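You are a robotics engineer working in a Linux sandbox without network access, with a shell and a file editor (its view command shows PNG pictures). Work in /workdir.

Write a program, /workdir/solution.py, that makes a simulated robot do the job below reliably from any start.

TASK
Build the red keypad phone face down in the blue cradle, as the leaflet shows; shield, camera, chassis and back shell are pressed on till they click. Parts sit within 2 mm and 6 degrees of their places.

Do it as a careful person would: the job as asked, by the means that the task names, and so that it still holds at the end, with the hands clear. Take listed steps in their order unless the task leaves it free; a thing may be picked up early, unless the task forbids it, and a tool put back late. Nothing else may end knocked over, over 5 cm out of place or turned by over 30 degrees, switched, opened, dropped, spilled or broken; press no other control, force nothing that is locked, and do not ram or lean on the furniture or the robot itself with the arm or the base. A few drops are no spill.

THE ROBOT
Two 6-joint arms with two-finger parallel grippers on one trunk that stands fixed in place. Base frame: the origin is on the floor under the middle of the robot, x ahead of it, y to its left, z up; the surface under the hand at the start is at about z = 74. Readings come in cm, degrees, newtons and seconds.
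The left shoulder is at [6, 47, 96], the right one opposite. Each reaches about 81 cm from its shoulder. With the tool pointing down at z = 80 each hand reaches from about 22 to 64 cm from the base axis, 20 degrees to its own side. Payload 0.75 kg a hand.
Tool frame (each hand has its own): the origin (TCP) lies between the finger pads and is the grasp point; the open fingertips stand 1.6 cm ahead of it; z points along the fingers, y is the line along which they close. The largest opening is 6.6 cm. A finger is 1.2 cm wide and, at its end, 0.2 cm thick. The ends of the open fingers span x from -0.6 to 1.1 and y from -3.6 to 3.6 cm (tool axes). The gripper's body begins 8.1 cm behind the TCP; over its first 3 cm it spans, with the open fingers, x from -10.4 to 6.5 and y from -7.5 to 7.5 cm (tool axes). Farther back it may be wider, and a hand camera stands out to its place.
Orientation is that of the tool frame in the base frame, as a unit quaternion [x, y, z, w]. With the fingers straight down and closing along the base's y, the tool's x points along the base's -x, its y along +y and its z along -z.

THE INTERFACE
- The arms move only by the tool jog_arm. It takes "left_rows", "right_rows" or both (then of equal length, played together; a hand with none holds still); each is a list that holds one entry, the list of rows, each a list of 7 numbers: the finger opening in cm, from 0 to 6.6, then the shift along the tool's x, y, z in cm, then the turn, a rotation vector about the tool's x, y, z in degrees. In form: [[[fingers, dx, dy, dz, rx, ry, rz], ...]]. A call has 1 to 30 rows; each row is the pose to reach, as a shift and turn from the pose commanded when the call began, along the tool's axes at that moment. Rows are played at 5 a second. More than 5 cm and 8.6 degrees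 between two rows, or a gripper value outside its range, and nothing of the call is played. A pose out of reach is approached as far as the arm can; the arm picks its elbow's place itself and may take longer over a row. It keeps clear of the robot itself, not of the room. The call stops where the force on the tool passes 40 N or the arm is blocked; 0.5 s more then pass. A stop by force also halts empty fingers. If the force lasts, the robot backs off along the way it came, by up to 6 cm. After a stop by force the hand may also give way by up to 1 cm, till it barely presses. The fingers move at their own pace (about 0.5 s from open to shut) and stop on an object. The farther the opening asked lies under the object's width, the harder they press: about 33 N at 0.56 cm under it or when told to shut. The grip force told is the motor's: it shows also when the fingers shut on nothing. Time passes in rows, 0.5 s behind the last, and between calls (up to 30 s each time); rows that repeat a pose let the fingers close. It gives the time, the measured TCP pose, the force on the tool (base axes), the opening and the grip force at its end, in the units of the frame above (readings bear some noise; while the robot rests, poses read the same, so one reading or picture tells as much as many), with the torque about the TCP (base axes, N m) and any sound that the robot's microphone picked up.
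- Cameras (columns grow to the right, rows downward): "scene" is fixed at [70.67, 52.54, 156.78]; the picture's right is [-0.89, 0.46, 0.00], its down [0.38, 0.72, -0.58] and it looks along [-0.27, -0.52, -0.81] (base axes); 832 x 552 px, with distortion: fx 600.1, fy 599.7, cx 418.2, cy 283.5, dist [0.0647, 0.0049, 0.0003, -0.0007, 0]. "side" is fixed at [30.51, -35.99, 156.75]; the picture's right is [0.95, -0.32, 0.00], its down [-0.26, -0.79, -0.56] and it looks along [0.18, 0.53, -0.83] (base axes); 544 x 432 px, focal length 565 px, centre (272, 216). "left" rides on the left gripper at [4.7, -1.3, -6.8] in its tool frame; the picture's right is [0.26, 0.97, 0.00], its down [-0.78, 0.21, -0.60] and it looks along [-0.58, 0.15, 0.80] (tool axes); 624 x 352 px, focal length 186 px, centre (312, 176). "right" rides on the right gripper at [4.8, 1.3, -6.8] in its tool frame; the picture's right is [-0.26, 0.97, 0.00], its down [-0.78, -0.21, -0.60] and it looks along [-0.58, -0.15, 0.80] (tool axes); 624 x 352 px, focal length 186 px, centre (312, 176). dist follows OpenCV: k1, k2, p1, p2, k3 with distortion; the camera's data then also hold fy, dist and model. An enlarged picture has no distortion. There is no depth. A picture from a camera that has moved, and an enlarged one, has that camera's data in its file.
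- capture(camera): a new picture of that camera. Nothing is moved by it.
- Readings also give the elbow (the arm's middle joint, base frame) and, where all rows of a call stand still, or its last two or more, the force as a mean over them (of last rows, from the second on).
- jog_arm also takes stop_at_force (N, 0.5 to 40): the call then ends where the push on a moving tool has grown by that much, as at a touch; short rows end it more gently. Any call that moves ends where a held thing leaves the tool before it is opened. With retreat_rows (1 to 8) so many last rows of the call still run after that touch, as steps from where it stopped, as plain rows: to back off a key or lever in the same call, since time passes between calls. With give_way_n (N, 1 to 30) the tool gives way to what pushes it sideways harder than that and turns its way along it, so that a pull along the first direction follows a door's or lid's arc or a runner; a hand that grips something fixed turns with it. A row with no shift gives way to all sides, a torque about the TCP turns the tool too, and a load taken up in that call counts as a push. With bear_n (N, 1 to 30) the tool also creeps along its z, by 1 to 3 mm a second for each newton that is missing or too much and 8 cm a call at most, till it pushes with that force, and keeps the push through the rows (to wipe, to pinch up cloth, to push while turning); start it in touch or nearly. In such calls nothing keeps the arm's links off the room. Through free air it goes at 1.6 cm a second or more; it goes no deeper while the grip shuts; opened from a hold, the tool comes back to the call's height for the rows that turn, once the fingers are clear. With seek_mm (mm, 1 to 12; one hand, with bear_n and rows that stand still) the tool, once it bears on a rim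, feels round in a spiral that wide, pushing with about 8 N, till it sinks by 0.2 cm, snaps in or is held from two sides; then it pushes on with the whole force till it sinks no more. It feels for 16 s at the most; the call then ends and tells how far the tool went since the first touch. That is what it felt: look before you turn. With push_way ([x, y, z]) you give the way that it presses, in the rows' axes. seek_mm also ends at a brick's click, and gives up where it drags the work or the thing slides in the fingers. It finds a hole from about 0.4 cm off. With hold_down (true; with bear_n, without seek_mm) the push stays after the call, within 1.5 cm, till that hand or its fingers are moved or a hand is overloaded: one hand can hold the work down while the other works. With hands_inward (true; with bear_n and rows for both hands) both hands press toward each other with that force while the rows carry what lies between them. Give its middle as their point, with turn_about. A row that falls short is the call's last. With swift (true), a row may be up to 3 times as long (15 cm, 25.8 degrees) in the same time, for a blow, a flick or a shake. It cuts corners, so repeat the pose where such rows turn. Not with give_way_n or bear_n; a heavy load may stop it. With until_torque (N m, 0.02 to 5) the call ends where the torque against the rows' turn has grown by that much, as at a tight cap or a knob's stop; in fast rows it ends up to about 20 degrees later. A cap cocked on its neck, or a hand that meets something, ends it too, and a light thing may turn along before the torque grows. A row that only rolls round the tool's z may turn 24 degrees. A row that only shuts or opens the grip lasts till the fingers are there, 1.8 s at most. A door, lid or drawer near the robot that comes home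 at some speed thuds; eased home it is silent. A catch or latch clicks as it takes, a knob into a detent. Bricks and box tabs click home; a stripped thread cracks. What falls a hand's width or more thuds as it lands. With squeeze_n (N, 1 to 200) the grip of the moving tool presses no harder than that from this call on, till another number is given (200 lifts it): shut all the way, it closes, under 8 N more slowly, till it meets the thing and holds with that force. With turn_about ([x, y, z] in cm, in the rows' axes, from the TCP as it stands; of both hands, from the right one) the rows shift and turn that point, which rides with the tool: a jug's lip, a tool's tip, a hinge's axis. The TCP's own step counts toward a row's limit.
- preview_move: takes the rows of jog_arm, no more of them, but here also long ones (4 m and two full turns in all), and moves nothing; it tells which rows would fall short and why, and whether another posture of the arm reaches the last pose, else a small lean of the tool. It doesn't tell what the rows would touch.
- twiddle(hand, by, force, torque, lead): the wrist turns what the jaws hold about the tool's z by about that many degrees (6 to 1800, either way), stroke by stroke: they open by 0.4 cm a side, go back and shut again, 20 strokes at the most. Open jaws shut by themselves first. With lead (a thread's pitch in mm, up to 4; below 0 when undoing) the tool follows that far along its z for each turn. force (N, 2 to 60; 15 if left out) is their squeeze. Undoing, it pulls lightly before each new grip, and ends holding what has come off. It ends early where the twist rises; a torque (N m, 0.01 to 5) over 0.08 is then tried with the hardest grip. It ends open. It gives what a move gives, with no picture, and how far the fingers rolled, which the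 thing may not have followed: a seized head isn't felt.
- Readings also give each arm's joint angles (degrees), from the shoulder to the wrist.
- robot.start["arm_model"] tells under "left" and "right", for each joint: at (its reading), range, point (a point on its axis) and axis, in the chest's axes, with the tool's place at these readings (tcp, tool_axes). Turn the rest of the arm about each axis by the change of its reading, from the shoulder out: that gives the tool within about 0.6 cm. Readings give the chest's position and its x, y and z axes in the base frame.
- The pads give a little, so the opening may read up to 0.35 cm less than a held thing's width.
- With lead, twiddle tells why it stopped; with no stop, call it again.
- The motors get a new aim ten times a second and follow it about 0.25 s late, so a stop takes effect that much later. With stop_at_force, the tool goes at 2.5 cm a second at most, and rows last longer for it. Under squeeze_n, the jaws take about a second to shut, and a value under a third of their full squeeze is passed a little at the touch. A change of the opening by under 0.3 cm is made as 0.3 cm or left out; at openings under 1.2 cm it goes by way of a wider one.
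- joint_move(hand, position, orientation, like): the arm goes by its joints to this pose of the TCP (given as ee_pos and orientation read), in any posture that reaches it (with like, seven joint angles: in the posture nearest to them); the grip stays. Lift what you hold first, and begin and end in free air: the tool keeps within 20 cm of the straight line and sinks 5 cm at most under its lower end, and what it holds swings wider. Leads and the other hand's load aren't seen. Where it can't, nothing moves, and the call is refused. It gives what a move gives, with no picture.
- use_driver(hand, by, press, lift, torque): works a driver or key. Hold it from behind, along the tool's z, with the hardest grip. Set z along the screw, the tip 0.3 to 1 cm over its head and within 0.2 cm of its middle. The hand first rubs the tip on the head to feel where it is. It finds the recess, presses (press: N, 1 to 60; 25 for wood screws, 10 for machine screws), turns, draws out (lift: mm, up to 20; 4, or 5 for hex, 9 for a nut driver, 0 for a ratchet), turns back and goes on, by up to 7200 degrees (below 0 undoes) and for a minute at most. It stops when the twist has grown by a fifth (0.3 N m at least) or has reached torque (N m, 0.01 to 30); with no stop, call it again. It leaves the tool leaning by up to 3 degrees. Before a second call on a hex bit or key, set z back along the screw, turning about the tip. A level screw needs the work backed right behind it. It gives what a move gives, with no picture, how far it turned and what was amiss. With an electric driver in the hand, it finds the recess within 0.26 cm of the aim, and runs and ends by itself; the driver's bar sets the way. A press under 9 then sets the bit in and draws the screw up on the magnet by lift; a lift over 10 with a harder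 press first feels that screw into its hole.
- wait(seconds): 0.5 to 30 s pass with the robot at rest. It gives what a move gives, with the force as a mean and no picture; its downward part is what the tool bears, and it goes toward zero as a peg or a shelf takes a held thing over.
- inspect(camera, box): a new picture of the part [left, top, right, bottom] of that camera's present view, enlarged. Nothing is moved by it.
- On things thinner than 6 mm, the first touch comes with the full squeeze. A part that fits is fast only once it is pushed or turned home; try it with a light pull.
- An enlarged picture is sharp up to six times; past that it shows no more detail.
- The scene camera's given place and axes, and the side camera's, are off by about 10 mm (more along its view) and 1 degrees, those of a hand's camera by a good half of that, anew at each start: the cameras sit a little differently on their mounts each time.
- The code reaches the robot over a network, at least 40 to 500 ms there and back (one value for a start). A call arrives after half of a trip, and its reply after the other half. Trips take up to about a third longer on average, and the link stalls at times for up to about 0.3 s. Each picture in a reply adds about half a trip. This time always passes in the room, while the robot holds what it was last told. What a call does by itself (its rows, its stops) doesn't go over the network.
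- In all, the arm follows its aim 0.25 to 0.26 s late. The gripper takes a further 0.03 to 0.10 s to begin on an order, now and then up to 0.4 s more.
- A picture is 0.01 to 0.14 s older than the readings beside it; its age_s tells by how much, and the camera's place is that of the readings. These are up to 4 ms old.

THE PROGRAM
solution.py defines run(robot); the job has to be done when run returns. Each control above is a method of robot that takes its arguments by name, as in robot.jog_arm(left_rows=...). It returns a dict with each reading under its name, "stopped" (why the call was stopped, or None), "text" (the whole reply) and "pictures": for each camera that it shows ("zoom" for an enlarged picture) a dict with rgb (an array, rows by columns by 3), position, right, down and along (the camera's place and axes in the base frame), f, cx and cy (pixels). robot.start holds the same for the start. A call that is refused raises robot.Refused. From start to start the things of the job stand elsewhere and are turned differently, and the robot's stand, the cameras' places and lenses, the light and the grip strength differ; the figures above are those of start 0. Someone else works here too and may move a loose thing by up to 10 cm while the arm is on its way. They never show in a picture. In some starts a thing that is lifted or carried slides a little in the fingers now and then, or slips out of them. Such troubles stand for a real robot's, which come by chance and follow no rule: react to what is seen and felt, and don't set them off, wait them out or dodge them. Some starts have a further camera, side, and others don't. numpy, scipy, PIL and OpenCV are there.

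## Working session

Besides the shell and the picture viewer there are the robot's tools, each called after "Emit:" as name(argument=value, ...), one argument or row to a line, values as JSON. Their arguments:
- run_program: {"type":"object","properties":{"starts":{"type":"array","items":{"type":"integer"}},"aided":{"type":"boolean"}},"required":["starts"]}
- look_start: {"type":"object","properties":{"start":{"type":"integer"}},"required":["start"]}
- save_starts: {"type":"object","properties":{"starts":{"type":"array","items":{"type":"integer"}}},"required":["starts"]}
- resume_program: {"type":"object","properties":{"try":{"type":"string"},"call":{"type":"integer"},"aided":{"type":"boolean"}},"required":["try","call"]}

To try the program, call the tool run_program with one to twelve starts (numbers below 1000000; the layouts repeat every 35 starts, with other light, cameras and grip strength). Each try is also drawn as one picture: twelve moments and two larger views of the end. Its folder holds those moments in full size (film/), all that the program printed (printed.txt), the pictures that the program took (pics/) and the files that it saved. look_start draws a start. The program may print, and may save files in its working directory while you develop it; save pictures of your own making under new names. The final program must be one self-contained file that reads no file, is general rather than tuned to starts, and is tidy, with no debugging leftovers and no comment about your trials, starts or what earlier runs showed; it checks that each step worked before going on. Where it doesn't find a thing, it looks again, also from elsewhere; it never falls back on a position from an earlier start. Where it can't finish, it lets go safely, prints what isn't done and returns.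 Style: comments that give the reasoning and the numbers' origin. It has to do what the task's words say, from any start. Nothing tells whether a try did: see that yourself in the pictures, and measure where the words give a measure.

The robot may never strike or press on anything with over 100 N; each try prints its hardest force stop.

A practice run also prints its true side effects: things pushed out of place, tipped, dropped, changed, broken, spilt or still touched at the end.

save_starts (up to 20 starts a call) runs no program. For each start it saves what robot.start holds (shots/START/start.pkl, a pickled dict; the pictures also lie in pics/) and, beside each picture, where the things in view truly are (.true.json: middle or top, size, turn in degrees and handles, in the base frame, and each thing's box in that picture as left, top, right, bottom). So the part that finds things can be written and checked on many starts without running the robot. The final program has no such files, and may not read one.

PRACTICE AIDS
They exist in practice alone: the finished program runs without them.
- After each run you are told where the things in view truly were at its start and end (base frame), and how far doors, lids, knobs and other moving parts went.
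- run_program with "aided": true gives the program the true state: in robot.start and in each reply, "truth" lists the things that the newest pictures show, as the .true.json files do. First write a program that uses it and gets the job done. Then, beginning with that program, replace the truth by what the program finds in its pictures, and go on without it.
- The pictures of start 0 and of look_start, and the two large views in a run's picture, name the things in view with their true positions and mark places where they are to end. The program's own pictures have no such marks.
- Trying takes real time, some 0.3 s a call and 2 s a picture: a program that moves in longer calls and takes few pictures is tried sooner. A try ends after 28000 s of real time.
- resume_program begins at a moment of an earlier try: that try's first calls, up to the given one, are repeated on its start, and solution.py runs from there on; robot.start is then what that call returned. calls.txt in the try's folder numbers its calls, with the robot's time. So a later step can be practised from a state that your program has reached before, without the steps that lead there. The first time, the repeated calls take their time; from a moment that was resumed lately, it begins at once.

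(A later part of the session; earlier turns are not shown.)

```bash
cd /workdir && cat src/a_geometry.py src/b_models.py
```

```text
from contextlib import suppress

import cv2
import numpy as np
from scipy.spatial import ConvexHull
from scipy.spatial.transform import Rotation

# ---------------------------------------------------------------- geometry
# Lengths are in cm and angles in degrees. Poses are 4 x 4 matrices; most helpers also take stacks of them.

UP = np.array([0.0, 0.0, 1.0])
DICE = np.random.default_rng(0)


class Trouble(Exception):
    """A step can't be done; the text says why."""


class Stopped(Exception):
    """The robot has cut a move short: the hand has met something, or a part has slipped out of it."""


def pose(axes=np.eye(3), place=(0, 0, 0)):
    T = np.zeros(np.broadcast_shapes(np.shape(axes)[:-2], np.shape(place)[:-1]) + (4, 4))
    T[..., :3, :3], T[..., :3, 3], T[..., 3, 3] = axes, place, 1
    return T


def vector(x, y, z):
    return np.stack(np.broadcast_arrays(x, y, z), -1).astype(float)


def shift(x, y, z):
    return pose(place=vector(x, y, z))


def spin(axis, degrees):
    """A turn about the x, y or z axis (0, 1, 2)."""
    T = pose(place=np.zeros(np.shape(degrees) + (3,)))
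    i, j = (axis + 1) % 3, (axis + 2) % 3
    T[..., i, i] = T[..., j, j] = np.cos(np.radians(degrees))
    T[..., j, i] = np.sin(np.radians(degrees))
    T[..., i, j] = -T[..., j, i]
    return T


def inverse(T):
    back = np.swapaxes(T[..., :3, :3], -1, -2)
    return pose(back, -np.einsum("...ij,...j->...i", back, T[..., :3, 3]))


def carry(T, points):
    """One point, or all of a list of points, taken through each pose."""
    points = np.asarray(points, float)
    moved = points @ np.swapaxes(T[..., :3, :3], -1, -2)
    return moved + (T[..., :3, 3] if points.ndim == 1 else T[..., None, :3, 3])


def turn(vectors):
    """The rotation matrices of rotation vectors."""
    vectors = np.asarray(vectors, float)
    return Rotation.from_rotvec(vectors.reshape(-1, 3), degrees=True).as_matrix().reshape(vectors.shape + (3,))


def turn_vector(R):
    return Rotation.from_matrix(R.reshape(-1, 3, 3)).as_rotvec(degrees=True).reshape(R.shape[:-1])


def nudged(T, step, about=None):
    """T shifted by step[:3] and turned by step[3:] about a point (its origin if none), in outer axes."""
    step = np.asarray(step, float)
    about = T[..., :3, 3] if about is None else about
    R = turn(step[..., 3:])
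    return pose(R @ T[..., :3, :3], about + np.einsum("...ij,...j->...i", R, T[..., :3, 3] - about) + step[..., :3])


def difference(T, base):
    """The step that nudges base into T."""
    turning = turn_vector(T[..., :3, :3] @ np.swapaxes(base[..., :3, :3], -1, -2))
    return np.concatenate([T[..., :3, 3] - base[..., :3, 3], turning], -1)


def spread(*deviations):
    """The covariance of independent errors."""
    return np.diag(np.square(np.hstack(deviations).astype(float)))


def lattice(*axes):
    """All combinations of the values, one to a row."""
    return np.stack(np.meshgrid(*axes, indexing="ij"), -1).reshape(-1, len(axes))


def climb(score, middle, covariance, rounds=6, draws=300):
    """Find a high point of score by drawing candidates and narrowing down on the best tenth each round."""
    for _ in range(rounds):
        trials = DICE.multivariate_normal(middle, covariance, draws, method="eigh")
        trials[0] = middle
        values = score(trials)
        best = np.argsort(-values)[:draws // 10]
        middle = trials[best[:draws // 30]].mean(0)
        covariance = 0.1 * covariance + np.cov(trials[best].T)
    return trials[best[0]], values[best[0]]


def length(v):
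    return np.linalg.norm(v, axis=-1)


def unit(v):
    v = np.asarray(v, float)
    return v / np.maximum(length(v), 1e-12)[..., None]


def angle(a, b):
    return np.degrees(np.arccos(np.clip(np.sum(unit(a) * unit(b), -1), -1, 1)))


def heading(T):
    return np.degrees(np.arctan2(T[..., 1, 0] - T[..., 0, 1], T[..., 0, 0] + T[..., 1, 1]))


def tilt(T):
    return angle(T[..., :3, 2], UP)


def wrapped(degrees, period=360):
    return (degrees + period / 2) % period - period / 2


class Solid:
    """A convex body between two polygons with matching corners (anticlockwise seen from above)."""

    def __init__(self, low, high, paint, flat=False, trust=1.0):
        low, high = np.asarray(low, float), np.asarray(high, float)
        n = len(low)
        self.paint, self.flat, self.trust = paint, flat, trust
        self.corners = np.vstack([low, high])
        self.middle = self.corners.mean(0)
        self.radius = length(self.corners - self.middle).max()
        ring = np.arange(n)
        after, before = (ring + 1) % n, (ring - 1) % n
        sides = unit(np.cross(high[after] - low, high - low[after]))
        ends = [unit(np.cross(p - p.mean(0), p[after] - p.mean(0)).sum(0)) for p in (low, high)]
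        self.normals = np.vstack([sides, *ends])
        spots = np.vstack([(low + high[after]) / 2, low.mean(0), high.mean(0)])
        self.normals *= np.sign(np.sum(self.normals * (spots - self.middle), 1))[:, None]
        self.offsets = (self.corners @ self.normals.T).max(0)
        # An edge is two corners and its two faces; a flat marking has only its upper outline.
        self.edges = np.c_[ring + n, after + n, ring, np.full(n, n + 1)]
        if not flat:
            self.edges = np.vstack([self.edges, np.c_[ring, after, ring, np.full(n, n)],
                                    np.c_[ring, ring + n, ring, before]])

    def pierce(self, origin, rays):
        """For rays from one point: how far each goes till it enters (inf if it misses), and through which face."""
        rate = rays @ self.normals.T
        with np.errstate(divide="ignore", invalid="ignore"):
            reach = (self.offsets - self.normals @ origin) / rate
        entries = np.where(rate < 0, reach, -np.inf)
        face = entries.argmax(1)
        entry = entries[np.arange(len(rays)), face]
        leave = np.where(rate >= 0, reach, np.inf).min(1)
        return np.where((entry < leave) & (entry > 0), entry, np.inf), face

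    def clearance(self, points):
        """How far the points lie outside (negative inside); somewhat too little near corners."""
        return (points @ self.normals.T - self.offsets).max(-1)


def oblong(x, y, long, wide, corner=0.0):
    """The outline of a rectangle with its middle at x, y and, if wanted, round corners."""
    outline = []
    for k, (sx, sy) in enumerate(((1, 1), (-1, 1), (-1, -1), (1, -1))):
        for a in np.radians(90 * k + (np.linspace(0, 90, 6) if corner else np.zeros(1))):
            outline.append([x + sx * (long / 2 - corner) + corner * np.cos(a),
                            y + sy * (wide / 2 - corner) + corner * np.sin(a)])
    return np.array(outline)


def circle(x, y, across):
    a = np.arange(20) * np.pi / 10
    # Corners 0.8 % beyond the circle put the polygon's sides on it on average.
    return np.c_[x + across * 0.504 * np.cos(a), y + across * 0.504 * np.sin(a)]


def prism(outline, bottom, top, paint, upper=None, **more):
    upper = outline if upper is None else upper
    return Solid(np.c_[outline, np.full(len(outline), bottom)], np.c_[upper, np.full(len(upper), top)], paint, **more)


def marking(outline, height, paint, **more):
    return prism(outline, height, height + 0.003, paint, flat=True, **more)


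class Thing:
    """Solids that move together; pose is in the frame of the scene, which is the cradle's."""

    def __init__(self, name, solids, at=None):
        self.name, self.solids = name, solids
        self.pose = np.eye(4) if at is None else at
        self.corners = np.vstack([s.corners for s in solids])
        self.low, self.high = self.corners.min(0), self.corners.max(0)
        self.middle, self.size = (self.low + self.high) / 2, self.high - self.low
        self.middles = np.array([s.middle for s in solids])
        self.radii = np.array([s.radius for s in solids])
        self.ends = np.vstack([s.corners[s.edges[:, :2]] for s in solids])
        self.edge_normals = np.vstack([s.normals[s.edges[:, 2:]] for s in solids])
        self.edge_solid = np.concatenate([np.full(len(s.edges), k) for k, s in enumerate(solids)])
        # Facets of a round wall meet at 18 degrees: such edges show only as the outline.
        self.smooth = np.sum(self.edge_normals[:, 0] * self.edge_normals[:, 1], 1) > 0.9

    def centre(self):
        return carry(self.pose, self.middle)
from a_geometry import *

# ------------------------------------------------------------------ models
# Sizes are in cm, measured in enlarged hand-camera pictures from several sides. Each part's origin is under
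# its middle, with x toward the phone's top. The scene's origin is on the table under the cradle's middle.

# Colour of a level face in the usual light, how far its brightness may stray (metal mirrors the room),
# and how far its tint may stray if that is more than usual (the board is speckled with solder).
PAINTS = {
    "table": ((151, 152, 147), 0.35), "mat": ((128, 150, 165), 0.3), "blue": ((52, 81, 140), 0.3),
    "red": ((137, 47, 42), 0.3), "green": ((48, 85, 55), 0.3, 0.27), "grey": ((75, 77, 79), 0.3),
    "black": ((33, 33, 33), 0.45), "chip": ((38, 39, 39), 0.4), "key": ((59, 60, 60), 0.4),
    "finger": ((38, 38, 38), 0.5), "white": ((203, 200, 190), 0.3), "label": ((187, 185, 180), 0.3),
    "yellow": ((187, 156, 32), 0.3), "gold": ((168, 123, 45), 0.35), "orange": ((163, 119, 16), 0.4),
    "brass": ((142, 106, 39), 0.6), "steel": ((135, 134, 127), 0.7), "guide": ((108, 110, 108), 0.6),
    "glass": ((69, 84, 94), 0.4), "scarlet": ((157, 44, 38), 0.3), "leaf": ((41, 115, 55), 0.3),
    "azure": ((47, 89, 164), 0.35), "hole": ((50, 58, 65), 0.8), "lens": ((33, 33, 37), 0.7)}
SIDES = (1, -1)
MAT, STAND, FILM = 0.4, 1.1, 0.003
# The low blocks on the mats that the parts are laid out on: x, y, length, width.
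STANDS = {"housing": (6.5, 10.0, 12.6, 4.2), "display": (-6.0, 26.8, 5.2, 2.8), "keypad": (-6.0, 10.0, 4.4, 3.2),
          "earpiece": (-6.0, 20.75, 1.1, 0.7), "microphone": (-6.0, -18.45, 0.9, 0.7), "board": (6.5, -10.0, 11.6, 3.5),
          "shield": (-6.0, -13.35, 2.0, 1.4), "camera": (4.55, -26.25, 1.4, 0.7), "buzzer": (-6.0, -8.25, 1.4, 0.7),
          "chassis": (6.5, 19.0, 12.6, 4.2), "loudspeaker": (4.5, 26.8, 2.2, 0.8), "lamp": (-6.0, 16.05, 1.4, 0.7),
          "battery": (-6.0, -24.2, 5.6, 2.4), "shell": (6.5, -19.0, 12.6, 4.2)}


def block(x, y, long, wide, bottom, top, paint, corner=0, **more):
    return prism(oblong(x, y, long, wide, corner), bottom, top, paint, **more)


def disc(x, y, across, bottom, top, paint, **more):
    return prism(circle(x, y, across), bottom, top, paint, **more)


def patch(x, y, long, wide, height, paint, **more):
    return marking(oblong(x, y, long, wide), height, paint, **more)


def spot(x, y, across, height, paint, **more):
    return marking(circle(x, y, across), height, paint, **more)


def frame(outer, inner, bottom, top, paint, **more):
    """A wall between two outlines, as convex pieces."""
    return [prism(np.array([outer[k - 1], outer[k], inner[k], inner[k - 1]]), bottom, top, paint, **more)
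            for k in range(len(outer))]


def fence(x, y, long, wide, bottom, top, paint, thick=0.16):
    return frame(oblong(x, y, long + 2 * thick, wide + 2 * thick), oblong(x, y, long, wide), bottom, top, paint, trust=0.3)


def ring(x, y, across, bottom, top, paint):
    return frame(circle(x, y, across + 0.32), circle(x, y, across), bottom, top, paint, trust=0.3)


def bench():
    top = 1.39
    solids = [block(0, 0, 16.364, 8.750, 0, top, "blue", 0.572),
              marking(np.array([[8.079, 0], [7.130, 0.921], [7.128, -0.915]]), top, "white")]
    for a in SIDES:
        solids += [block(a * 6.515, 0, 0.491, 3.203, top, top + 0.362, "guide", trust=0.1),
                   block(1.983, a * 18.215, 23.562, 23.569, 0, MAT, "mat", 0.796),
                   disc(-1.295, a * 7.402, 0.568, MAT, MAT + 0.065, "steel"),
                   disc(12.838, a * 29.041, 0.567, MAT, MAT + 0.067, "steel")]
        for b in SIDES:
            solids += [block(a * 4.613, b * 3.025, 1.211, 0.456, top, top + 0.357, "guide", trust=0.1),
                       disc(a * 7.427, b * 3.601, 0.561, top, top + 0.094, "steel")]
    return solids + [block(*stand, MAT, STAND, "mat", trust=0.15) for stand in STANDS.values()]


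def housing():
    floor = 0.134
    return [*frame(oblong(0, 0, 12.4, 5.4, 0.687), oblong(0, 0, 12.0, 5.0, 0.5), 0, 0.347, "red"),
            *frame(oblong(0, 0, 12.0, 5.0), oblong(-2.901, 0, 3.796, 3.998), 0, floor, "red"),
            patch(2.002, 0, 4.473, 3.484, floor, "glass", trust=0.3),
            *fence(2.008, 0, 5.1, 4.1, floor, floor + 0.2, "red"),
            *fence(5.282, 0, 1.0, 1.9, floor, floor + 0.2, "red"),
            *fence(-5.570, 0, 0.8, 1.3, floor, floor + 0.2, "red"),
            *[patch(5.304, 0.201 * k, 0.403, 0.101, floor, "key") for k in range(-2, 3)],
            spot(-5.592, 0, 0.1, floor, "key"),
            *[solid for x, y in ((5.398, 1.915), (-5.401, 1.824)) for solid in (
                disc(x, y, 0.596, floor, 0.594, "red", trust=0.3),
                prism(circle(x, y, 0.34), 0.6, 1.0, "red", circle(x, y, 0.15), trust=0.1))],
            *[block(a * 4.850, b * 2.448, 0.6, 0.16, floor, 0.586, "red", trust=0.1) for a in SIDES for b in SIDES],
            *[block(a * 5.949, -1.300, 0.16, 0.5, floor, 0.597, "red", trust=0.1) for a in SIDES]]


def display():
    top = 0.407
    return [block(0, 0, 5.0, 4.0, 0, top, "steel"), patch(-1.85, 0, 1.3, 2.202, top, "orange"),
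            patch(0.997, 0, 1.205, 2.605, top, "label", trust=0.3)]


def keypad():
    top, dots = 0.556, {(2, 1): "scarlet", (2, -1): "leaf"}
    return [block(0, 0, 4.2, 4.4, 0.173, top, "white"), block(0, 0, 3.7, 3.9, 0, 0.15, "key", trust=0),
            *[spot(0.753 * i, 1.302 * j, 0.398, top, dots.get((i, j), "key")) for i in range(-2, 3) for j in (-1, 0, 1)]]


def earpiece():
    top = 0.4
    return [block(0, 0, 0.9, 1.8, 0, top, "black"), patch(0, 0, 0.617, 0.914, top, "steel"),
            *[patch(0, a * 0.682, 0.618, 0.178, top, "gold") for a in SIDES]]


def microphone():
    top = 0.39
    return [block(0, 0, 0.7, 1.2, 0, top, "azure"), spot(0, 0, 0.436, top, "gold")]


def board():
    top = 0.091
    holes = ((5.425, 1.915), (-5.405, 1.811))
    return [block(0, 0, 11.4, 4.7, 0, top, "green"),
            *[solid for x, y in holes for solid in (spot(x, y, 0.600, top, "gold"), spot(x, y, 0.38, top + FILM, "hole", trust=0))],
            *fence(4.826, 0.0, 1.273, 1.280, top, top + 0.178, "black", 0.11),
            *ring(-4.705, -1.298, 1.275, top, top + 0.170, "black"),
            prism(oblong(-2.789, 0, 1.472, 2.276), top, top + 0.238, "chip", oblong(-2.833, 0, 1.355, 2.125)),
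            block(0.707, 0, 2.627, 1.817, top, top + 0.352, "steel", trust=0.5),
            block(-5.435, 0, 0.545, 0.749, top, top + 0.301, "steel", trust=0.3),
            block(3.215, -0.894, 0.390, 1.193, top, top + 0.312, "black", trust=0.3),
            *[patch(3.159, -0.897 + 0.351 * k, 0.336, 0.225, top + 0.341, "gold", trust=0.5) for k in (-1, 0, 1)]]


def shield():
    top = 0.363
    return [block(0, 0, 1.8, 2.6, 0, top, "steel"),
            *[spot(a * 0.501, 0.601 * k, 0.104, top, "black") for a in SIDES for k in (-1.5, -0.5, 0.5, 1.5)]]


def camera():
    body, top = 0.539, 0.975
    return [block(0, 0, 1.2, 1.2, 0, body, "black"), disc(0, 0, 0.807, body, top - 0.1, "black"),
            disc(0, 0, 0.681, top - 0.1, top, "black", trust=0.3), spot(0, 0, 0.668, top, "steel", trust=0.5),
            spot(0, 0, 0.492, top + FILM, "lens", trust=0.5)]


def buzzer():
    top = 0.324
    return [disc(0, 0, 1.19, 0, top, "brass"), spot(0, 0, 0.827, top, "chip")]


def chassis():
    top = 0.924
    return [block(0, 0, 12.4, 5.4, 0, top, "grey", 0.689), patch(4.809, 0, 1.494, 1.496, top, "hole", trust=0.3),
            patch(0.208, 0, 3.612, 3.010, top, "label"),
            *[patch(2.965, -0.853 + 0.351 * k, 0.315, 0.213, top, "gold") for k in (-1, 0, 1)],
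            *fence(0.408, 0, 5.5, 3.7, top, top + 0.127, "grey"),
            *ring(4.704, 1.612, 1.3, top, top + 0.181, "grey"), *ring(-4.293, 0, 2.1, top, top + 0.172, "grey"),
            *[block(x, a * 2.45, 0.6, 0.15, top, top + 0.2, "grey", trust=0.1) for x in (3.42, -4.02) for a in SIDES]]


def loudspeaker():
    top = 0.488
    return [disc(0, 0, 2.0, 0, top, "black"), spot(0, 0, 1.251, top, "steel")]


def lamp():
    top = 0.534
    return [disc(0, 0, 1.2, 0, top, "white"), spot(0, 0, 0.476, top, "yellow")]


def battery():
    top = 0.524
    return [block(0, 0, 5.4, 3.6, 0, top, "yellow"), patch(2.452, 0, 0.396, 3.510, top, "chip"),
            patch(-1.983, 0, 0.802, 2.757, top, "label"),
            *[patch(2.517, -0.845 + 0.353 * k, 0.363, 0.226, top + FILM, "gold", trust=0.5) for k in (-1, 0, 1)]]


def shell():
    top = 0.750
    return [block(0, 0, 12.4, 5.4, 0, top, "red", 0.700), spot(4.732, 1.615, 0.741, top, "label"),
            spot(4.827, 0, 1.119, top, "steel"), spot(4.818, 0, 0.841, top + FILM, "chip"),
            *[patch(-4.300 + 0.302 * k, 0, 0.100, wide, top, "key") for k, wide in zip(range(-2, 3), (1.0, 1.6, 1.8, 1.6, 1.0))]]


def finger(side=1):
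    """The finger on that side of the tool's y axis, in the tool's frame, with the jaws shut."""
    def section(z):
        back = 1.587 - z
        far, near = -0.187 - 0.361 * back, 0.821 + 0.199 * back
        inner, outer = -0.005 + 0.100 * back, 0.165 + 0.439 * back
        return np.array([[far, side * inner, z], [near, side * inner, z], [near, side * outer, z], [far, side * outer, z]])
    return [Solid(section(-2.5), section(1.602), "finger"), Solid(section(-6.0), section(-2.5), "finger", trust=0)]
```

```bash
cd /workdir && cat src/d_arm.py src/e_space.py
```

```text
from a_geometry import *
from c_vision import *

# --------------------------------------------------------------------- arm

MOVING = [0, 1, 3, 4, 5, 6]  # the third of the seven joints is locked
# Friction: a joint stands still while its command minus its angle lies in a band, but for a slow creep toward the
# band's middle. Middle and half width in degrees, and the share crept in one call; fitted to small moves in free air.
BAND_MIDDLE = np.array([0.0, -1.48, -0.43, 0.05, -0.02, 0.05])
BAND_HALF = np.array([0.2, 1.22, 0.52, 0.13, 0.25, 0.23])
CREEP = np.array([0.11, 0.03, 0.15, 0.02, 0.08, 0.05])
# The robot plays each pose with a random error: so many degrees in each joint, and so many cm along the arm.
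JITTER, REACH_JITTER = np.array([0.06, 0.17, 0.1, 0.12, 0.13, 0.17]), 0.06
STIFFNESS = np.array([1.5, 5.5, 3.3, 0.25, 1.3, 0.25])  # N m a degree, from pressing on the table
OPEN = 6.6
TIP = np.array([0.3, 0.0, 1.6])  # between the fingertips, in the tool's frame


class Linkage:
    """Kinematics of one arm in the base frame: waist, shoulder, elbow and a three-axis wrist."""

    def __init__(self, start, hand):
        model = start["arm_model"][hand]
        points = np.array(model["point"])
        self.shoulder = points[1] + start["chest position"]
        upper = points[3] - points[1]
        self.upper, self.fore, self.hand = length(upper), length(points[5] - points[3]), length(model["tcp"] - points[5])
        # The upper arm is cranked: it leans forward by this much at a reading of zero.
        forward = np.cross(model["axis"][1], UP)
        self.crank = np.degrees(np.arctan2(upper @ forward, upper[2])) - model["at"][1]
        mirror = np.sign(model["axis"][0][2])
        self.signs = np.array([mirror, 1, 1, mirror, 1, mirror])
        self.limits = np.array(model["range"])[MOVING]

    def forward(self, joints):
        a = np.moveaxis(joints * self.signs, -1, 0)
        return (pose(place=self.shoulder) @ spin(2, a[0]) @ spin(1, a[1] + self.crank) @ shift(0, 0, self.upper)
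                @ spin(1, a[2] - self.crank) @ shift(0, 0, self.fore)
                @ spin(2, a[3]) @ spin(1, a[4]) @ shift(0, 0, self.hand) @ spin(2, a[5]))

    def backward(self, T):
        """Joint angles with the elbow up and the wrist bent down; a pose out of reach gives a straight arm."""
        wrist = T[..., :3, 3] - self.hand * T[..., :3, 2] - self.shoulder
        waist = np.degrees(np.arctan2(wrist[..., 1], wrist[..., 0]))
        bend = np.arccos(np.clip((length(wrist) ** 2 - self.upper ** 2 - self.fore ** 2) / (2 * self.upper * self.fore), -1, 1))
        lean = angle(wrist, UP) - np.degrees(np.arctan2(self.fore * np.sin(bend), self.upper + self.fore * np.cos(bend)))
        bend = np.degrees(bend)
        M = inverse(spin(2, waist) @ spin(1, lean + bend)) @ T
        wrist_angles = np.degrees([np.arctan2(M[..., 1, 2], M[..., 0, 2]), np.arccos(np.clip(M[..., 2, 2], -1, 1)),
                                   np.arctan2(M[..., 2, 1], -M[..., 2, 0])])
        return np.stack([waist, lean - self.crank, bend + self.crank, *wrist_angles], -1) * self.signs

    def room(self, joints):
        """Degrees left before a joint's limit, a nearly straight elbow or a nearly straight wrist."""
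        to_limit = np.minimum(joints - self.limits[:, 0], self.limits[:, 1] - joints).min(-1)
        return np.minimum(to_limit, np.minimum((joints[..., 2] - self.crank - 18) / 2, joints[..., 4] - 15))


class Arm:
    """One arm: where its tool truly is in the scene, learnt from its camera, and how to bring it somewhere."""

    # Errors to be learnt: the scene's pose in the base frame, joint zeros, sag of the joints under their load,
    # and a fixed error of the tool's frame. Their usual sizes come from fits to many views.
    DOUBT = np.r_[10, 10, 1, 0.7, 0.7, 8, np.full(6, 3.0), np.full(3, 0.7), np.full(3, 0.1), np.full(3, 0.4)]
    UNEXPLAINED = np.r_[np.full(3, 0.03), np.full(3, 0.08)]

    def __init__(self, robot, hand):
        self.robot, self.hand, self.linkage = robot, hand, Linkage(robot.start, hand)
        self.side = np.sign(self.linkage.shoulder[1])
        self.snaps, self.held = 0, None
        self.read(robot.start)
        self.command, self.opening = self.linkage.forward(self.joints), OPEN
        self.read_mount = inverse(self.command) @ Picture(robot.start["pictures"][hand]).read_pose
        self.mount, self.cast = self.read_mount, np.zeros(3)
        self.band_offset, self.jitter, self.adrift = np.zeros(6), np.zeros(6), False
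        self.base, self.errors, self.error_spread = np.eye(4), np.zeros(len(self.DOUBT)), spread(self.DOUBT)
        self.fixes, self.leftover = [], np.zeros(6)
        self.fingers = [Thing("finger", finger(side)) for side in SIDES]

    # ---- where the tool is

    def read(self, reply):
        tool = pose(Rotation.from_quat(reply[self.hand + "_orientation"]).as_matrix(), reply[self.hand + "_ee_pos"])
        self.joints, self.gap = self.linkage.backward(tool), reply[self.hand + "_finger_gap"]

    def _sagged(self, joints, errors):
        """True joint angles: the zeros are off, and shoulder, elbow and wrist yield with their level lever."""
        linkage, true = self.linkage, joints + errors[..., 6:12]
        upper = np.sin(np.radians(joints[..., 1] + linkage.crank))
        fore = np.sin(np.radians(joints[..., 1] + joints[..., 2]))
        hand = np.sin(np.radians(joints[..., 1] + joints[..., 2] + joints[..., 4] * np.cos(np.radians(joints[..., 3]))))
        true[..., [1, 2, 4]] += errors[..., 12:15] * vector(upper + fore + 0.3 * hand, fore + 0.3 * hand, hand)
        return true

    def _ends(self, errors):
        return inverse(nudged(self.base, errors[..., :6])), nudged(np.eye(4), errors[..., 15:])

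    def _model(self, joints, errors):
        before, after = self._ends(errors)
        return before @ self.linkage.forward(self._sagged(joints, errors)) @ after

    def _sensitivity(self, joints):
        """The modelled tool poses and their derivatives by the errors."""
        tools = self._model(joints[..., None, :], self.errors + 1e-3 * np.eye(len(self.errors) + 1, len(self.errors), -1))
        return tools[..., 0, :, :], np.swapaxes(difference(tools[..., 1:, :, :], tools[..., :1, :, :]), -1, -2) / 1e-3

    def _nearness(self, joints):
        """What the model left unexplained at the last fix still holds close to that posture."""
        return np.exp(-length(joints - self.fixes[-1][0]) / 25) if self.fixes else np.zeros(np.shape(joints)[:-1])

    def tool_at(self, joints):
        return nudged(self._model(joints, self.errors), self._nearness(joints)[..., None] * self.leftover)

    def joints_for(self, tools):
        before, after = self._ends(self.errors)
        true = self.linkage.backward(inverse(before) @ tools @ inverse(after))
        true = self.linkage.backward(
            inverse(before) @ nudged(tools, -self._nearness(true - self.errors[6:12])[..., None] * self.leftover) @ inverse(after))
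        joints = true
        for _ in range(3):
            joints = joints + true - self._sagged(joints, self.errors)
        return joints

    def room(self, tools):
        """Degrees that the joints have to spare at these tool poses; negative where they are out of reach."""
        joints = self.joints_for(tools)
        true_bend = self._sagged(joints, self.errors)[..., 2] - self.linkage.crank
        return np.minimum(self.linkage.room(joints), (true_bend - 18) / 2)

    @property
    def tool(self):
        return self.tool_at(self.joints)

    def tool_spread(self):
        slopes = self._sensitivity(self.joints)[1]
        return slopes @ self.error_spread @ slopes.T + spread(self.UNEXPLAINED * (2.5 - self._nearness(self.joints)))

    def learn(self, tool):
        """Note where the tool was seen to be, and fit the errors to all such fixes."""
        # Fixes from nearly the same posture share their error, so the newest stands for them all.
        self.fixes = [fix for fix in self.fixes if length(fix[0] - self.joints) > 6] + [(self.joints, tool)]
        joints, seen = map(np.array, zip(*self.fixes))
        for _ in range(3):
            tools, slopes = self._sensitivity(joints)
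            misses = difference(seen, tools) / self.UNEXPLAINED
            weights = 1 / np.sqrt(1 + np.mean(misses ** 2, 1) / 100)[:, None]
            rows = (slopes * (weights / self.UNEXPLAINED)[..., None]).reshape(-1, len(self.errors))
            self.error_spread = np.linalg.inv(rows.T @ rows + spread(1 / self.DOUBT))
            self.errors = self.errors + self.error_spread @ (rows.T @ (misses * weights).ravel() - self.errors / self.DOUBT ** 2)
        self.leftover = difference(tool, self._model(self.joints, self.errors))

    # ---- pictures

    def picture(self, point=None, across=None):
        """A new picture: the whole view, or an enlargement that is so many cm high at a point of the tool's frame."""
        if point is None:
            shot = self.robot.capture(camera=self.hand)["pictures"][self.hand]
        else:
            whole = Picture(self.robot.start["pictures"][self.hand])
            seen = carry(inverse(self.mount), point)
            half = whole.size / 2 * np.clip(across * whole.f / seen[2] / whole.size[1], 1 / 6, 1)
            middle = np.clip(whole.pixels(seen), half, whole.size - half)
            box = np.rint(np.r_[middle - half, middle + half]).astype(int).tolist()
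            shot = self.robot.inspect(camera=self.hand, box=box)["pictures"]["zoom"]
        picture = Picture(shot, point is None)
        picture.joints = self.joints = self.linkage.backward(picture.read_pose @ inverse(self.read_mount))
        return picture

    def riders(self, tool):
        """The fingers and what they hold, posed for this pose of the tool."""
        for thing, side in zip(self.fingers, SIDES):
            thing.pose = tool @ shift(0, side * self.gap / 2, 0)
        if self.held:
            self.held.pose = tool @ self.held.grip
        return self.fingers + [self.held] * bool(self.held)

    # ---- moving

    def release(self):
        """Note that the held part has left the fingers."""
        self.riders(self.tool)
        self.held.grip, self.held.known, self.held = None, False, None

    def heed(self, reply):
        """Take in the reply to a move. Raises Stopped if the robot has cut the move short."""
        self.read(reply)
        self.snaps += "snap" in reply["text"].partition("heard:")[2]
        if reply["stopped"] or "out of reach" in reply["text"]:
            # The robot now commands about the pose that it had got to; only a move by the joints makes it certain.
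            self.command, self.adrift = self.linkage.forward(self.joints + self.band(self.joints)[0]), True
        if self.held and (self.gap < 0.1 or "left the tool" in reply["text"]):
            self.release()
            raise Stopped
        if reply["stopped"]:
            raise Stopped

    def jog(self, commands, **options):
        """Play poses of the base frame as rows, with more between them where a step would be too long."""
        while len(commands):
            batch = [self.command]
            while len(commands) and len(batch) <= 30:
                step = difference(commands[0], batch[-1])
                pieces = int(max(length(step[:3]) / 4.5, length(step[3:]) / 8)) + 1
                batch.append(nudged(batch[-1], step / pieces))
                commands = commands[1:] if pieces == 1 else commands
            rows = difference(inverse(self.command) @ np.array(batch[1:]), np.eye(4))
            self.command = batch[-1]
            self.heed(self.robot.jog_arm(**{self.hand + "_rows": [[[self.opening, *row] for row in rows.tolist()]]}, **options))

    def jump(self, tool):
        """A move by the joints, in free air, to a pose of the base frame."""
        with suppress(self.robot.Refused):
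            reply = self.robot.joint_move(hand=self.hand, position=tool[:3, 3].tolist(),
                                          orientation=Rotation.from_matrix(tool[:3, :3]).as_quat().tolist(),
                                          like=np.insert(self.linkage.backward(tool), 2, 0).tolist())
            self.command, self.adrift = tool, False
            self.heed(reply)

    def grip(self, opening, seconds=0.5, **options):
        """Work the fingers. While a row stands still the wrist wanders by some 0.3 degrees, 1 mm at the tips,
        so the row is a tiny move and the fingers get their time in a rest."""
        self.opening = float(np.clip(opening, 0, OPEN))
        self.jog(shift(0, 0, [0.04]) @ self.command, **options)
        self.heed(self.robot.wait(seconds=seconds))

    def band(self, joints):
        """Middles and half widths of the friction bands. The shoulder's sinks and widens as the arm reaches out."""
        lever = np.sin(np.radians(joints[..., 1] + self.linkage.crank)) + np.sin(np.radians(joints[..., 1] + joints[..., 2]))
        load = (lever - 1.6)[..., None] * np.eye(6)[1]
        return BAND_MIDDLE + self.band_offset - 0.9 * load, BAND_HALF + 0.5 * load

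    def follow(self, path, pace):
        """Go through joint angles, at pace cm a row. Each command leads by the band, so all joints set off together."""
        path = np.vstack([self.joints, path])
        steps = np.abs(difference(self.linkage.forward(path[1:]), self.linkage.forward(path[:-1])))
        cost = np.r_[0, np.cumsum(np.maximum(length(steps[:, :3]) / pace, length(steps[:, 3:]) / 6) + 1e-6)]
        # The first rows take up the bands, and the last ones slow down.
        marks = np.r_[0, 0, np.arange(0.4, cost[-1] - 0.5), max(cost[-1] - 0.25, cost[-1] * 0.7), cost[-1]]
        rows = np.array([np.interp(marks, cost, joint) for joint in path.T]).T
        ways = np.diff(rows[1:], axis=0)
        leads = np.clip(ways[np.clip(np.arange(len(rows)) - 2, 0, None)] / 0.03, -1, 1)
        middles, halves = self.band(rows)
        commands = rows + middles + leads * halves
        commands[0] = (commands[1] + self.linkage.backward(self.command)) / 2
        self.jog(self.linkage.forward(commands))
        self.jitter = np.zeros(6)

    def straight(self, tool, pace=0.8):
        """A straight move of the tool to a pose of the scene."""
        start = self.tool
        self.follow(self.joints_for(nudged(start, np.outer(np.linspace(0.1, 1, 10), difference(tool, start)))), pace)

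    def edge(self, point, goal, touching=False):
        """A fine move that brings a point of the tool's frame to a goal. The command is only shifted, since the robot
        plays turns with an error of about 0.3 degrees; the shift allows for the joints that will stick."""
        before, commanded = self.joints, self.linkage.backward(self.command)
        probes = 0.01 * np.eye(6)
        tools = self.tool_at(np.vstack([before, before + probes]))
        here = carry(tools, point)
        point_slopes, turn_slopes = (here[1:] - here[0]) / 0.01, difference(tools[1:], tools[0])[:, 3:] / 0.01
        command_slopes = (self.linkage.backward(nudged(self.command, probes[:3])) - commanded) / 0.01
        middle, half = self.band(before)
        along = REACH_JITTER * unit(carry(self.command, [0, 0, -self.linkage.hand]) - self.linkage.shoulder) @ command_slopes
        draws = DICE.normal(size=(20, 1, 7)) @ np.vstack([np.diag(JITTER), along])
        draws = np.vstack([draws, -draws])

        def slack(shifts):
            """Each joint's command, counted from the middle of its band. A small shift keeps most of the last error."""
            return commanded + shifts @ command_slopes - middle - before + 0.8 * np.exp(-length(shifts) / 1.5)[..., None] * self.jitter

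        def motion(slacks):
            return slacks - np.clip(slacks, -half, half) * (1 - CREEP)

        def merit(shifts):
            moved = motion(slack(shifts) + draws)
            miss = (here[0] + moved @ point_slopes - goal) * [1, 1, 0.6]
            return -np.mean(length(miss) ** 2 + (0.04 * length(moved @ turn_slopes)) ** 2, 0) - (0.01 * length(shifts)) ** 2

        way = self.base[:3, :3] @ (goal - here[0])
        step = max((climb(merit, way, spread([size] * 3), 9) for size in (0.2, 0.8)), key=lambda found: found[1])[0]
        pieces = int(length(step) / 0.25) + 1
        self.jog(nudged(self.command, np.outer(np.arange(1, pieces + 1) / pieces, np.r_[step, 0, 0, 0])))
        if not touching:
            # How each joint has moved tells the error that it was played with; a little of that error is lasting.
            usual, grid = np.hypot(JITTER, along), np.linspace(-4, 4, 41)[:, None]
            guesses = slack(step) + grid * usual
            odds = np.exp(-0.5 * grid ** 2) * (np.exp(-0.5 * ((motion(guesses) + before - self.joints) / (0.06 + 0.15 * usual)) ** 2) + 1e-9)
            error = np.sum(odds * guesses, 0) / odds.sum(0) - (self.linkage.backward(self.command) - middle - before)
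            self.jitter, self.band_offset = 0.9 * error, 0.98 * self.band_offset - 0.1 * error

    def bear_down(self, point, forces):
        """Press with a point of the tool's frame that rests on something, harder and harder till a snap is heard.
        Each joint's command leads by its own share of the load: a command that is merely lowered would also
        push sideways, with some two thirds of the force."""
        heights = carry(self.linkage.forward(self.joints + 0.01 * np.eye(7, 6, -1)), point)[:, 2]
        per_newton = np.degrees(heights[0] - heights[1:]) / STIFFNESS
        rest, snaps, last = self.linkage.backward(self.command), self.snaps, 0
        for force in forces:
            ramp = np.r_[np.linspace(last, force, 6)[1:], force, force]
            self.jog(self.linkage.forward(rest + np.outer(ramp, per_newton)))
            last = force
            if self.snaps > snaps:
                break
        self.jog(self.linkage.forward(rest + np.outer(np.linspace(last, 0, 5)[1:], per_newton)))
from a_geometry import *
from b_models import *
from c_vision import *
from d_arm import *

# ------------------------------------------------------- parts and free space


class Part(Thing):
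    """A part of the phone. seat is its place in the frame of its host; it looks the same every period degrees."""

    def __init__(self, build, host, seat, period=360, clicks=False, hollow=False, body=None):
        x, y = STANDS[build.__name__][:2]
        super().__init__(build.__name__, build(), shift(x, y, STAND))
        self.host, self.seat, self.period, self.clicks = host, shift(*seat), period, clicks
        self.body = body or self.solids[0]  # what the fingers may grip
        self.hull = self.corners[ConvexHull(self.corners).vertices]
        self.small, self.covers = self.size[0] < 3, self.size[0] > 10
        self.known, self.grip, self.spread = False, None, spread(np.ones(6))
        self._sample_faces()
        # Points that may touch a support. A hollow part rests on its rim alone.
        step = max(0.15, self.size[0] / 60)
        outline = cv2.convexHull(self.corners[:, :2].astype(np.float32))[:, 0]
        rim = np.vstack([np.linspace(a, b, int(length(b - a) / step) + 1, False) for a, b in zip(outline, np.roll(outline, 1, 0))])
        upper = self.solids[0].corners[:, 2].max()
        sole = self.points[(self.normals[:, 2] < -0.9) & (not hollow)]
        crown = self.points[self.points[:, 2] > upper - 0.01]
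        self.feet = np.vstack([np.c_[rim, np.full(len(rim), z)] for z in (0, upper)] + [sole[::2], crown[::4]])

    def _sample_faces(self):
        """Evenly spread points on the outside, with paint and normal, found by rays from six sides."""
        self.step = np.sqrt(self.size[0] * self.size[1] / np.clip(25 * self.size[0] * self.size[1], 110, 300))
        found, alone = [], [Thing("", self.solids)]
        for axis in range(3):
            counts = [1 if k == axis else max(2, round(self.size[k] / self.step)) for k in range(3)]
            grid = lattice(*[(np.arange(n) + 0.5) / n - 0.5 for n in counts]) * self.size + self.middle
            area = np.prod(self.size) / self.size[axis] / len(grid)
            for side in SIDES:
                eye = self.middle + 1000 * side * np.eye(3)[axis]
                hits = Hits(alone, pose(place=eye), grid - eye)
                good = (hits.thing == 0) & (hits.normal[:, axis] * side > 0.7)
                points = eye + hits.depth[good, None] * (grid - eye)[good]
                found.append((points, hits.normal[good], hits.paint[good], area / np.abs(hits.normal[good, axis])))
        # Small marks would fall between the points, so each gets one of its own.
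        marks = [solid for solid in self.solids if solid.flat and solid.radius < min(0.6, self.size[0] / 8)]
        found += [([mark.middle], [UP], [PAINT_NAMES.index(mark.paint)], [0.02 * self.size[0] * self.size[1]]) for mark in marks]
        self.points, self.normals, self.paints, self.areas = map(np.concatenate, zip(*found))
        self.areas *= self.paints != PAINT_NAMES.index("glass")
        self.area = self.areas[self.normals[:, 2] > 0.7].sum()

    def twin(self, T, like):
        """Of the poses that look like T, the one turned least from another pose."""
        turned = heading(inverse(T) @ like)
        return T @ spin(2, np.round(turned / self.period) * self.period if self.period else turned)

    def goal(self):
        return self.host.pose @ self.seat

    def offers(self):
        """Poses, relative to the goal, in which the part may be offered to its place, and the cost of each. A round
        part may have any heading. A small one may go in with one edge first, which lets the hand lean farther."""
        if not self.period:
            return spin(2, np.arange(0, 360, 20)), np.zeros(18)
        slants = [np.eye(4)] + [spin(axis, degrees) for axis in (0, 1) for degrees in (-9, -5, 5, 9) if self.size[0] < 1.5]
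        slants = np.array(slants)
        return shift(0, 0, -carry(slants, self.corners)[..., 2].min(1)) @ slants, (tilt(slants) / 4) ** 2


def kit():
    """The bench, and the parts in the order of the leaflet."""
    cradle = Thing("bench", bench())
    front = Part(housing, cradle, (0, 0, 1.4), body=block(0, 0, 12.4, 5.4, 0, 0.35, "red", 0.7))
    # The board is too thin to be pinched off a flat top, so it is taken by its card holder.
    main = Part(board, front, (0, 0, 0.6), body=block(0.71, 0, 2.63, 1.82, 0.15, 0.44, "steel"))
    inner = Part(chassis, front, (0, 0, 0.35), clicks=True, hollow=True)
    return cradle, [
        front, Part(display, front, (2.0, 0, 0.135)), Part(keypad, front, (-2.9, 0, 0)),
        Part(earpiece, front, (5.29, 0, 0.135), 180), Part(microphone, front, (-5.58, 0, 0.135), 180), main,
        Part(shield, main, (-2.8, 0, 0.09), 180, clicks=True, hollow=True), Part(camera, main, (4.81, 0, 0.09), 90, clicks=True),
        Part(buzzer, main, (-4.7, -1.3, 0.09), 0), inner, Part(loudspeaker, inner, (-4.3, 0, 0.92), 0),
        Part(lamp, inner, (4.7, 1.6, 0.92), 0), Part(battery, inner, (0.41, 0, 0.92)),
        Part(shell, inner, (0, 0, 0.92), clicks=True, hollow=True)]


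class Relief:
    """The height of things over the table, on a grid. margin widens them (or narrows them, if negative)."""

    CELL, CORNER, SHAPE = 0.05, np.array([-25.0, -42.0]), (1000, 1680)
    # Room that is not ours: the neighbouring kits, one with a tall column, and the leaflet, which leans back.
    KEEP_OUT = [block(2, 38.5, 24, 14, 0, 3, "table"), block(2, -38.5, 24, 14, 0, 5.5, "table"),
                block(10.5, -36.8, 5, 4, 0, 19, "table"), *[block(26 + k, 0, 20, 90, 0, 2 * k + 1, "table") for k in range(9)]]

    def __init__(self, things, margin=0.0):
        self.map = np.zeros(self.SHAPE, np.float32)
        bodies = [solid.corners for solid in self.KEEP_OUT]
        bodies += [carry(thing.pose, solid.corners) for thing in things for solid in thing.solids if not solid.flat]
        for corners in sorted(bodies, key=lambda corners: corners[:, 2].max()):
            outline = np.rint(16 * (corners[:, 1::-1] - self.CORNER[::-1]) / self.CELL).astype(np.int32)
            cv2.fillConvexPoly(self.map, cv2.convexHull(outline), float(corners[:, 2].max()), shift=4)
        square = np.ones((2 * round(abs(margin) / self.CELL) + 1,) * 2, np.uint8)
        self.map = (cv2.dilate if margin > 0 else cv2.erode)(self.map, square)

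    def at(self, points):
        cells = np.clip(((points[..., :2] - self.CORNER) / self.CELL + 0.5).astype(int), 0, np.array(self.SHAPE) - 1)
        return self.map[cells[..., 0], cells[..., 1]]

    def depth(self, poses, points):
        """For each pose, how far its deepest point lies below the relief; negative if all are clear of it."""
        flat = poses.reshape(-1, 4, 4)
        batches = (carry(flat[k:k + 500], points) for k in range(0, len(flat), 500))
        return np.concatenate([(self.at(p) - p[..., 2]).max(-1) for p in batches]).reshape(poses.shape[:-2])

    def rest(self, part, poses, slack):
        """The poses let down till the part touches, how far its middle then lies within the points of touch,
        and how much these differ in height."""
        feet = carry(poses, part.feet)
        ground = self.at(feet)
        sunk = ground - feet[..., 2]
        deepest = sunk.max(-1)
        ways = spin(2, np.arange(0, 360, 30))[:, :2, 0]
        reach = (feet[..., :2] - carry(poses, part.middle)[..., None, :2]).astype(np.float32) @ ways.T.astype(np.float32)
        clear = sunk < deepest[..., None] - slack
        reach[clear] = -9
        ledge = np.where(clear, -99, ground).max(-1) - np.where(clear, 99, ground).min(-1)
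        return shift(0, 0, deepest) @ poses, reach.max(-2).min(-1), ledge


def finger_points(*gaps):
    """Points round both fingers, closer toward the tips, in the tool's frame."""
    low, high = finger()[0].corners.reshape(2, 4, 3)
    rings = []
    for back in (0, 0.15, 0.35, 0.6, 0.9, 1.3, 1.8, 2.4, 3.2, 4.1):
        corners = high + (low - high) * back / (high[0, 2] - low[0, 2])
        rings += [np.linspace(a, b, int(length(b - a) / (0.13 + 0.3 * back)) + 1, False) for a, b in zip(corners, np.roll(corners, 1, 0))]
    return np.vstack([(np.vstack(rings) + [0, gap / 2, 0]) * [1, side, 1] for gap in gaps for side in SIDES])


# The rest of the hand: the fingers' roots and rail, the holder that stands out on one side, the camera on the other,
# and the wrist. The outer sizes are those of the robot's description.
BODY_POINTS = np.vstack([lattice([-2.7, 0, 2.7], np.linspace(-7.5, 7.5, 8), [-5.5, -8.1, -11.0]),
                         lattice([-10.4, -8.2, -6.0], [-2.6, 0, 2.6], [-8.1, -11.0, -13.0]),
                         lattice([4.3, 6.5], [-2.4, 0, 2.4], [-6.0, -8.1]), lattice([-4, 4], [-4, 4], [-14, -17, -20, -23])])
```

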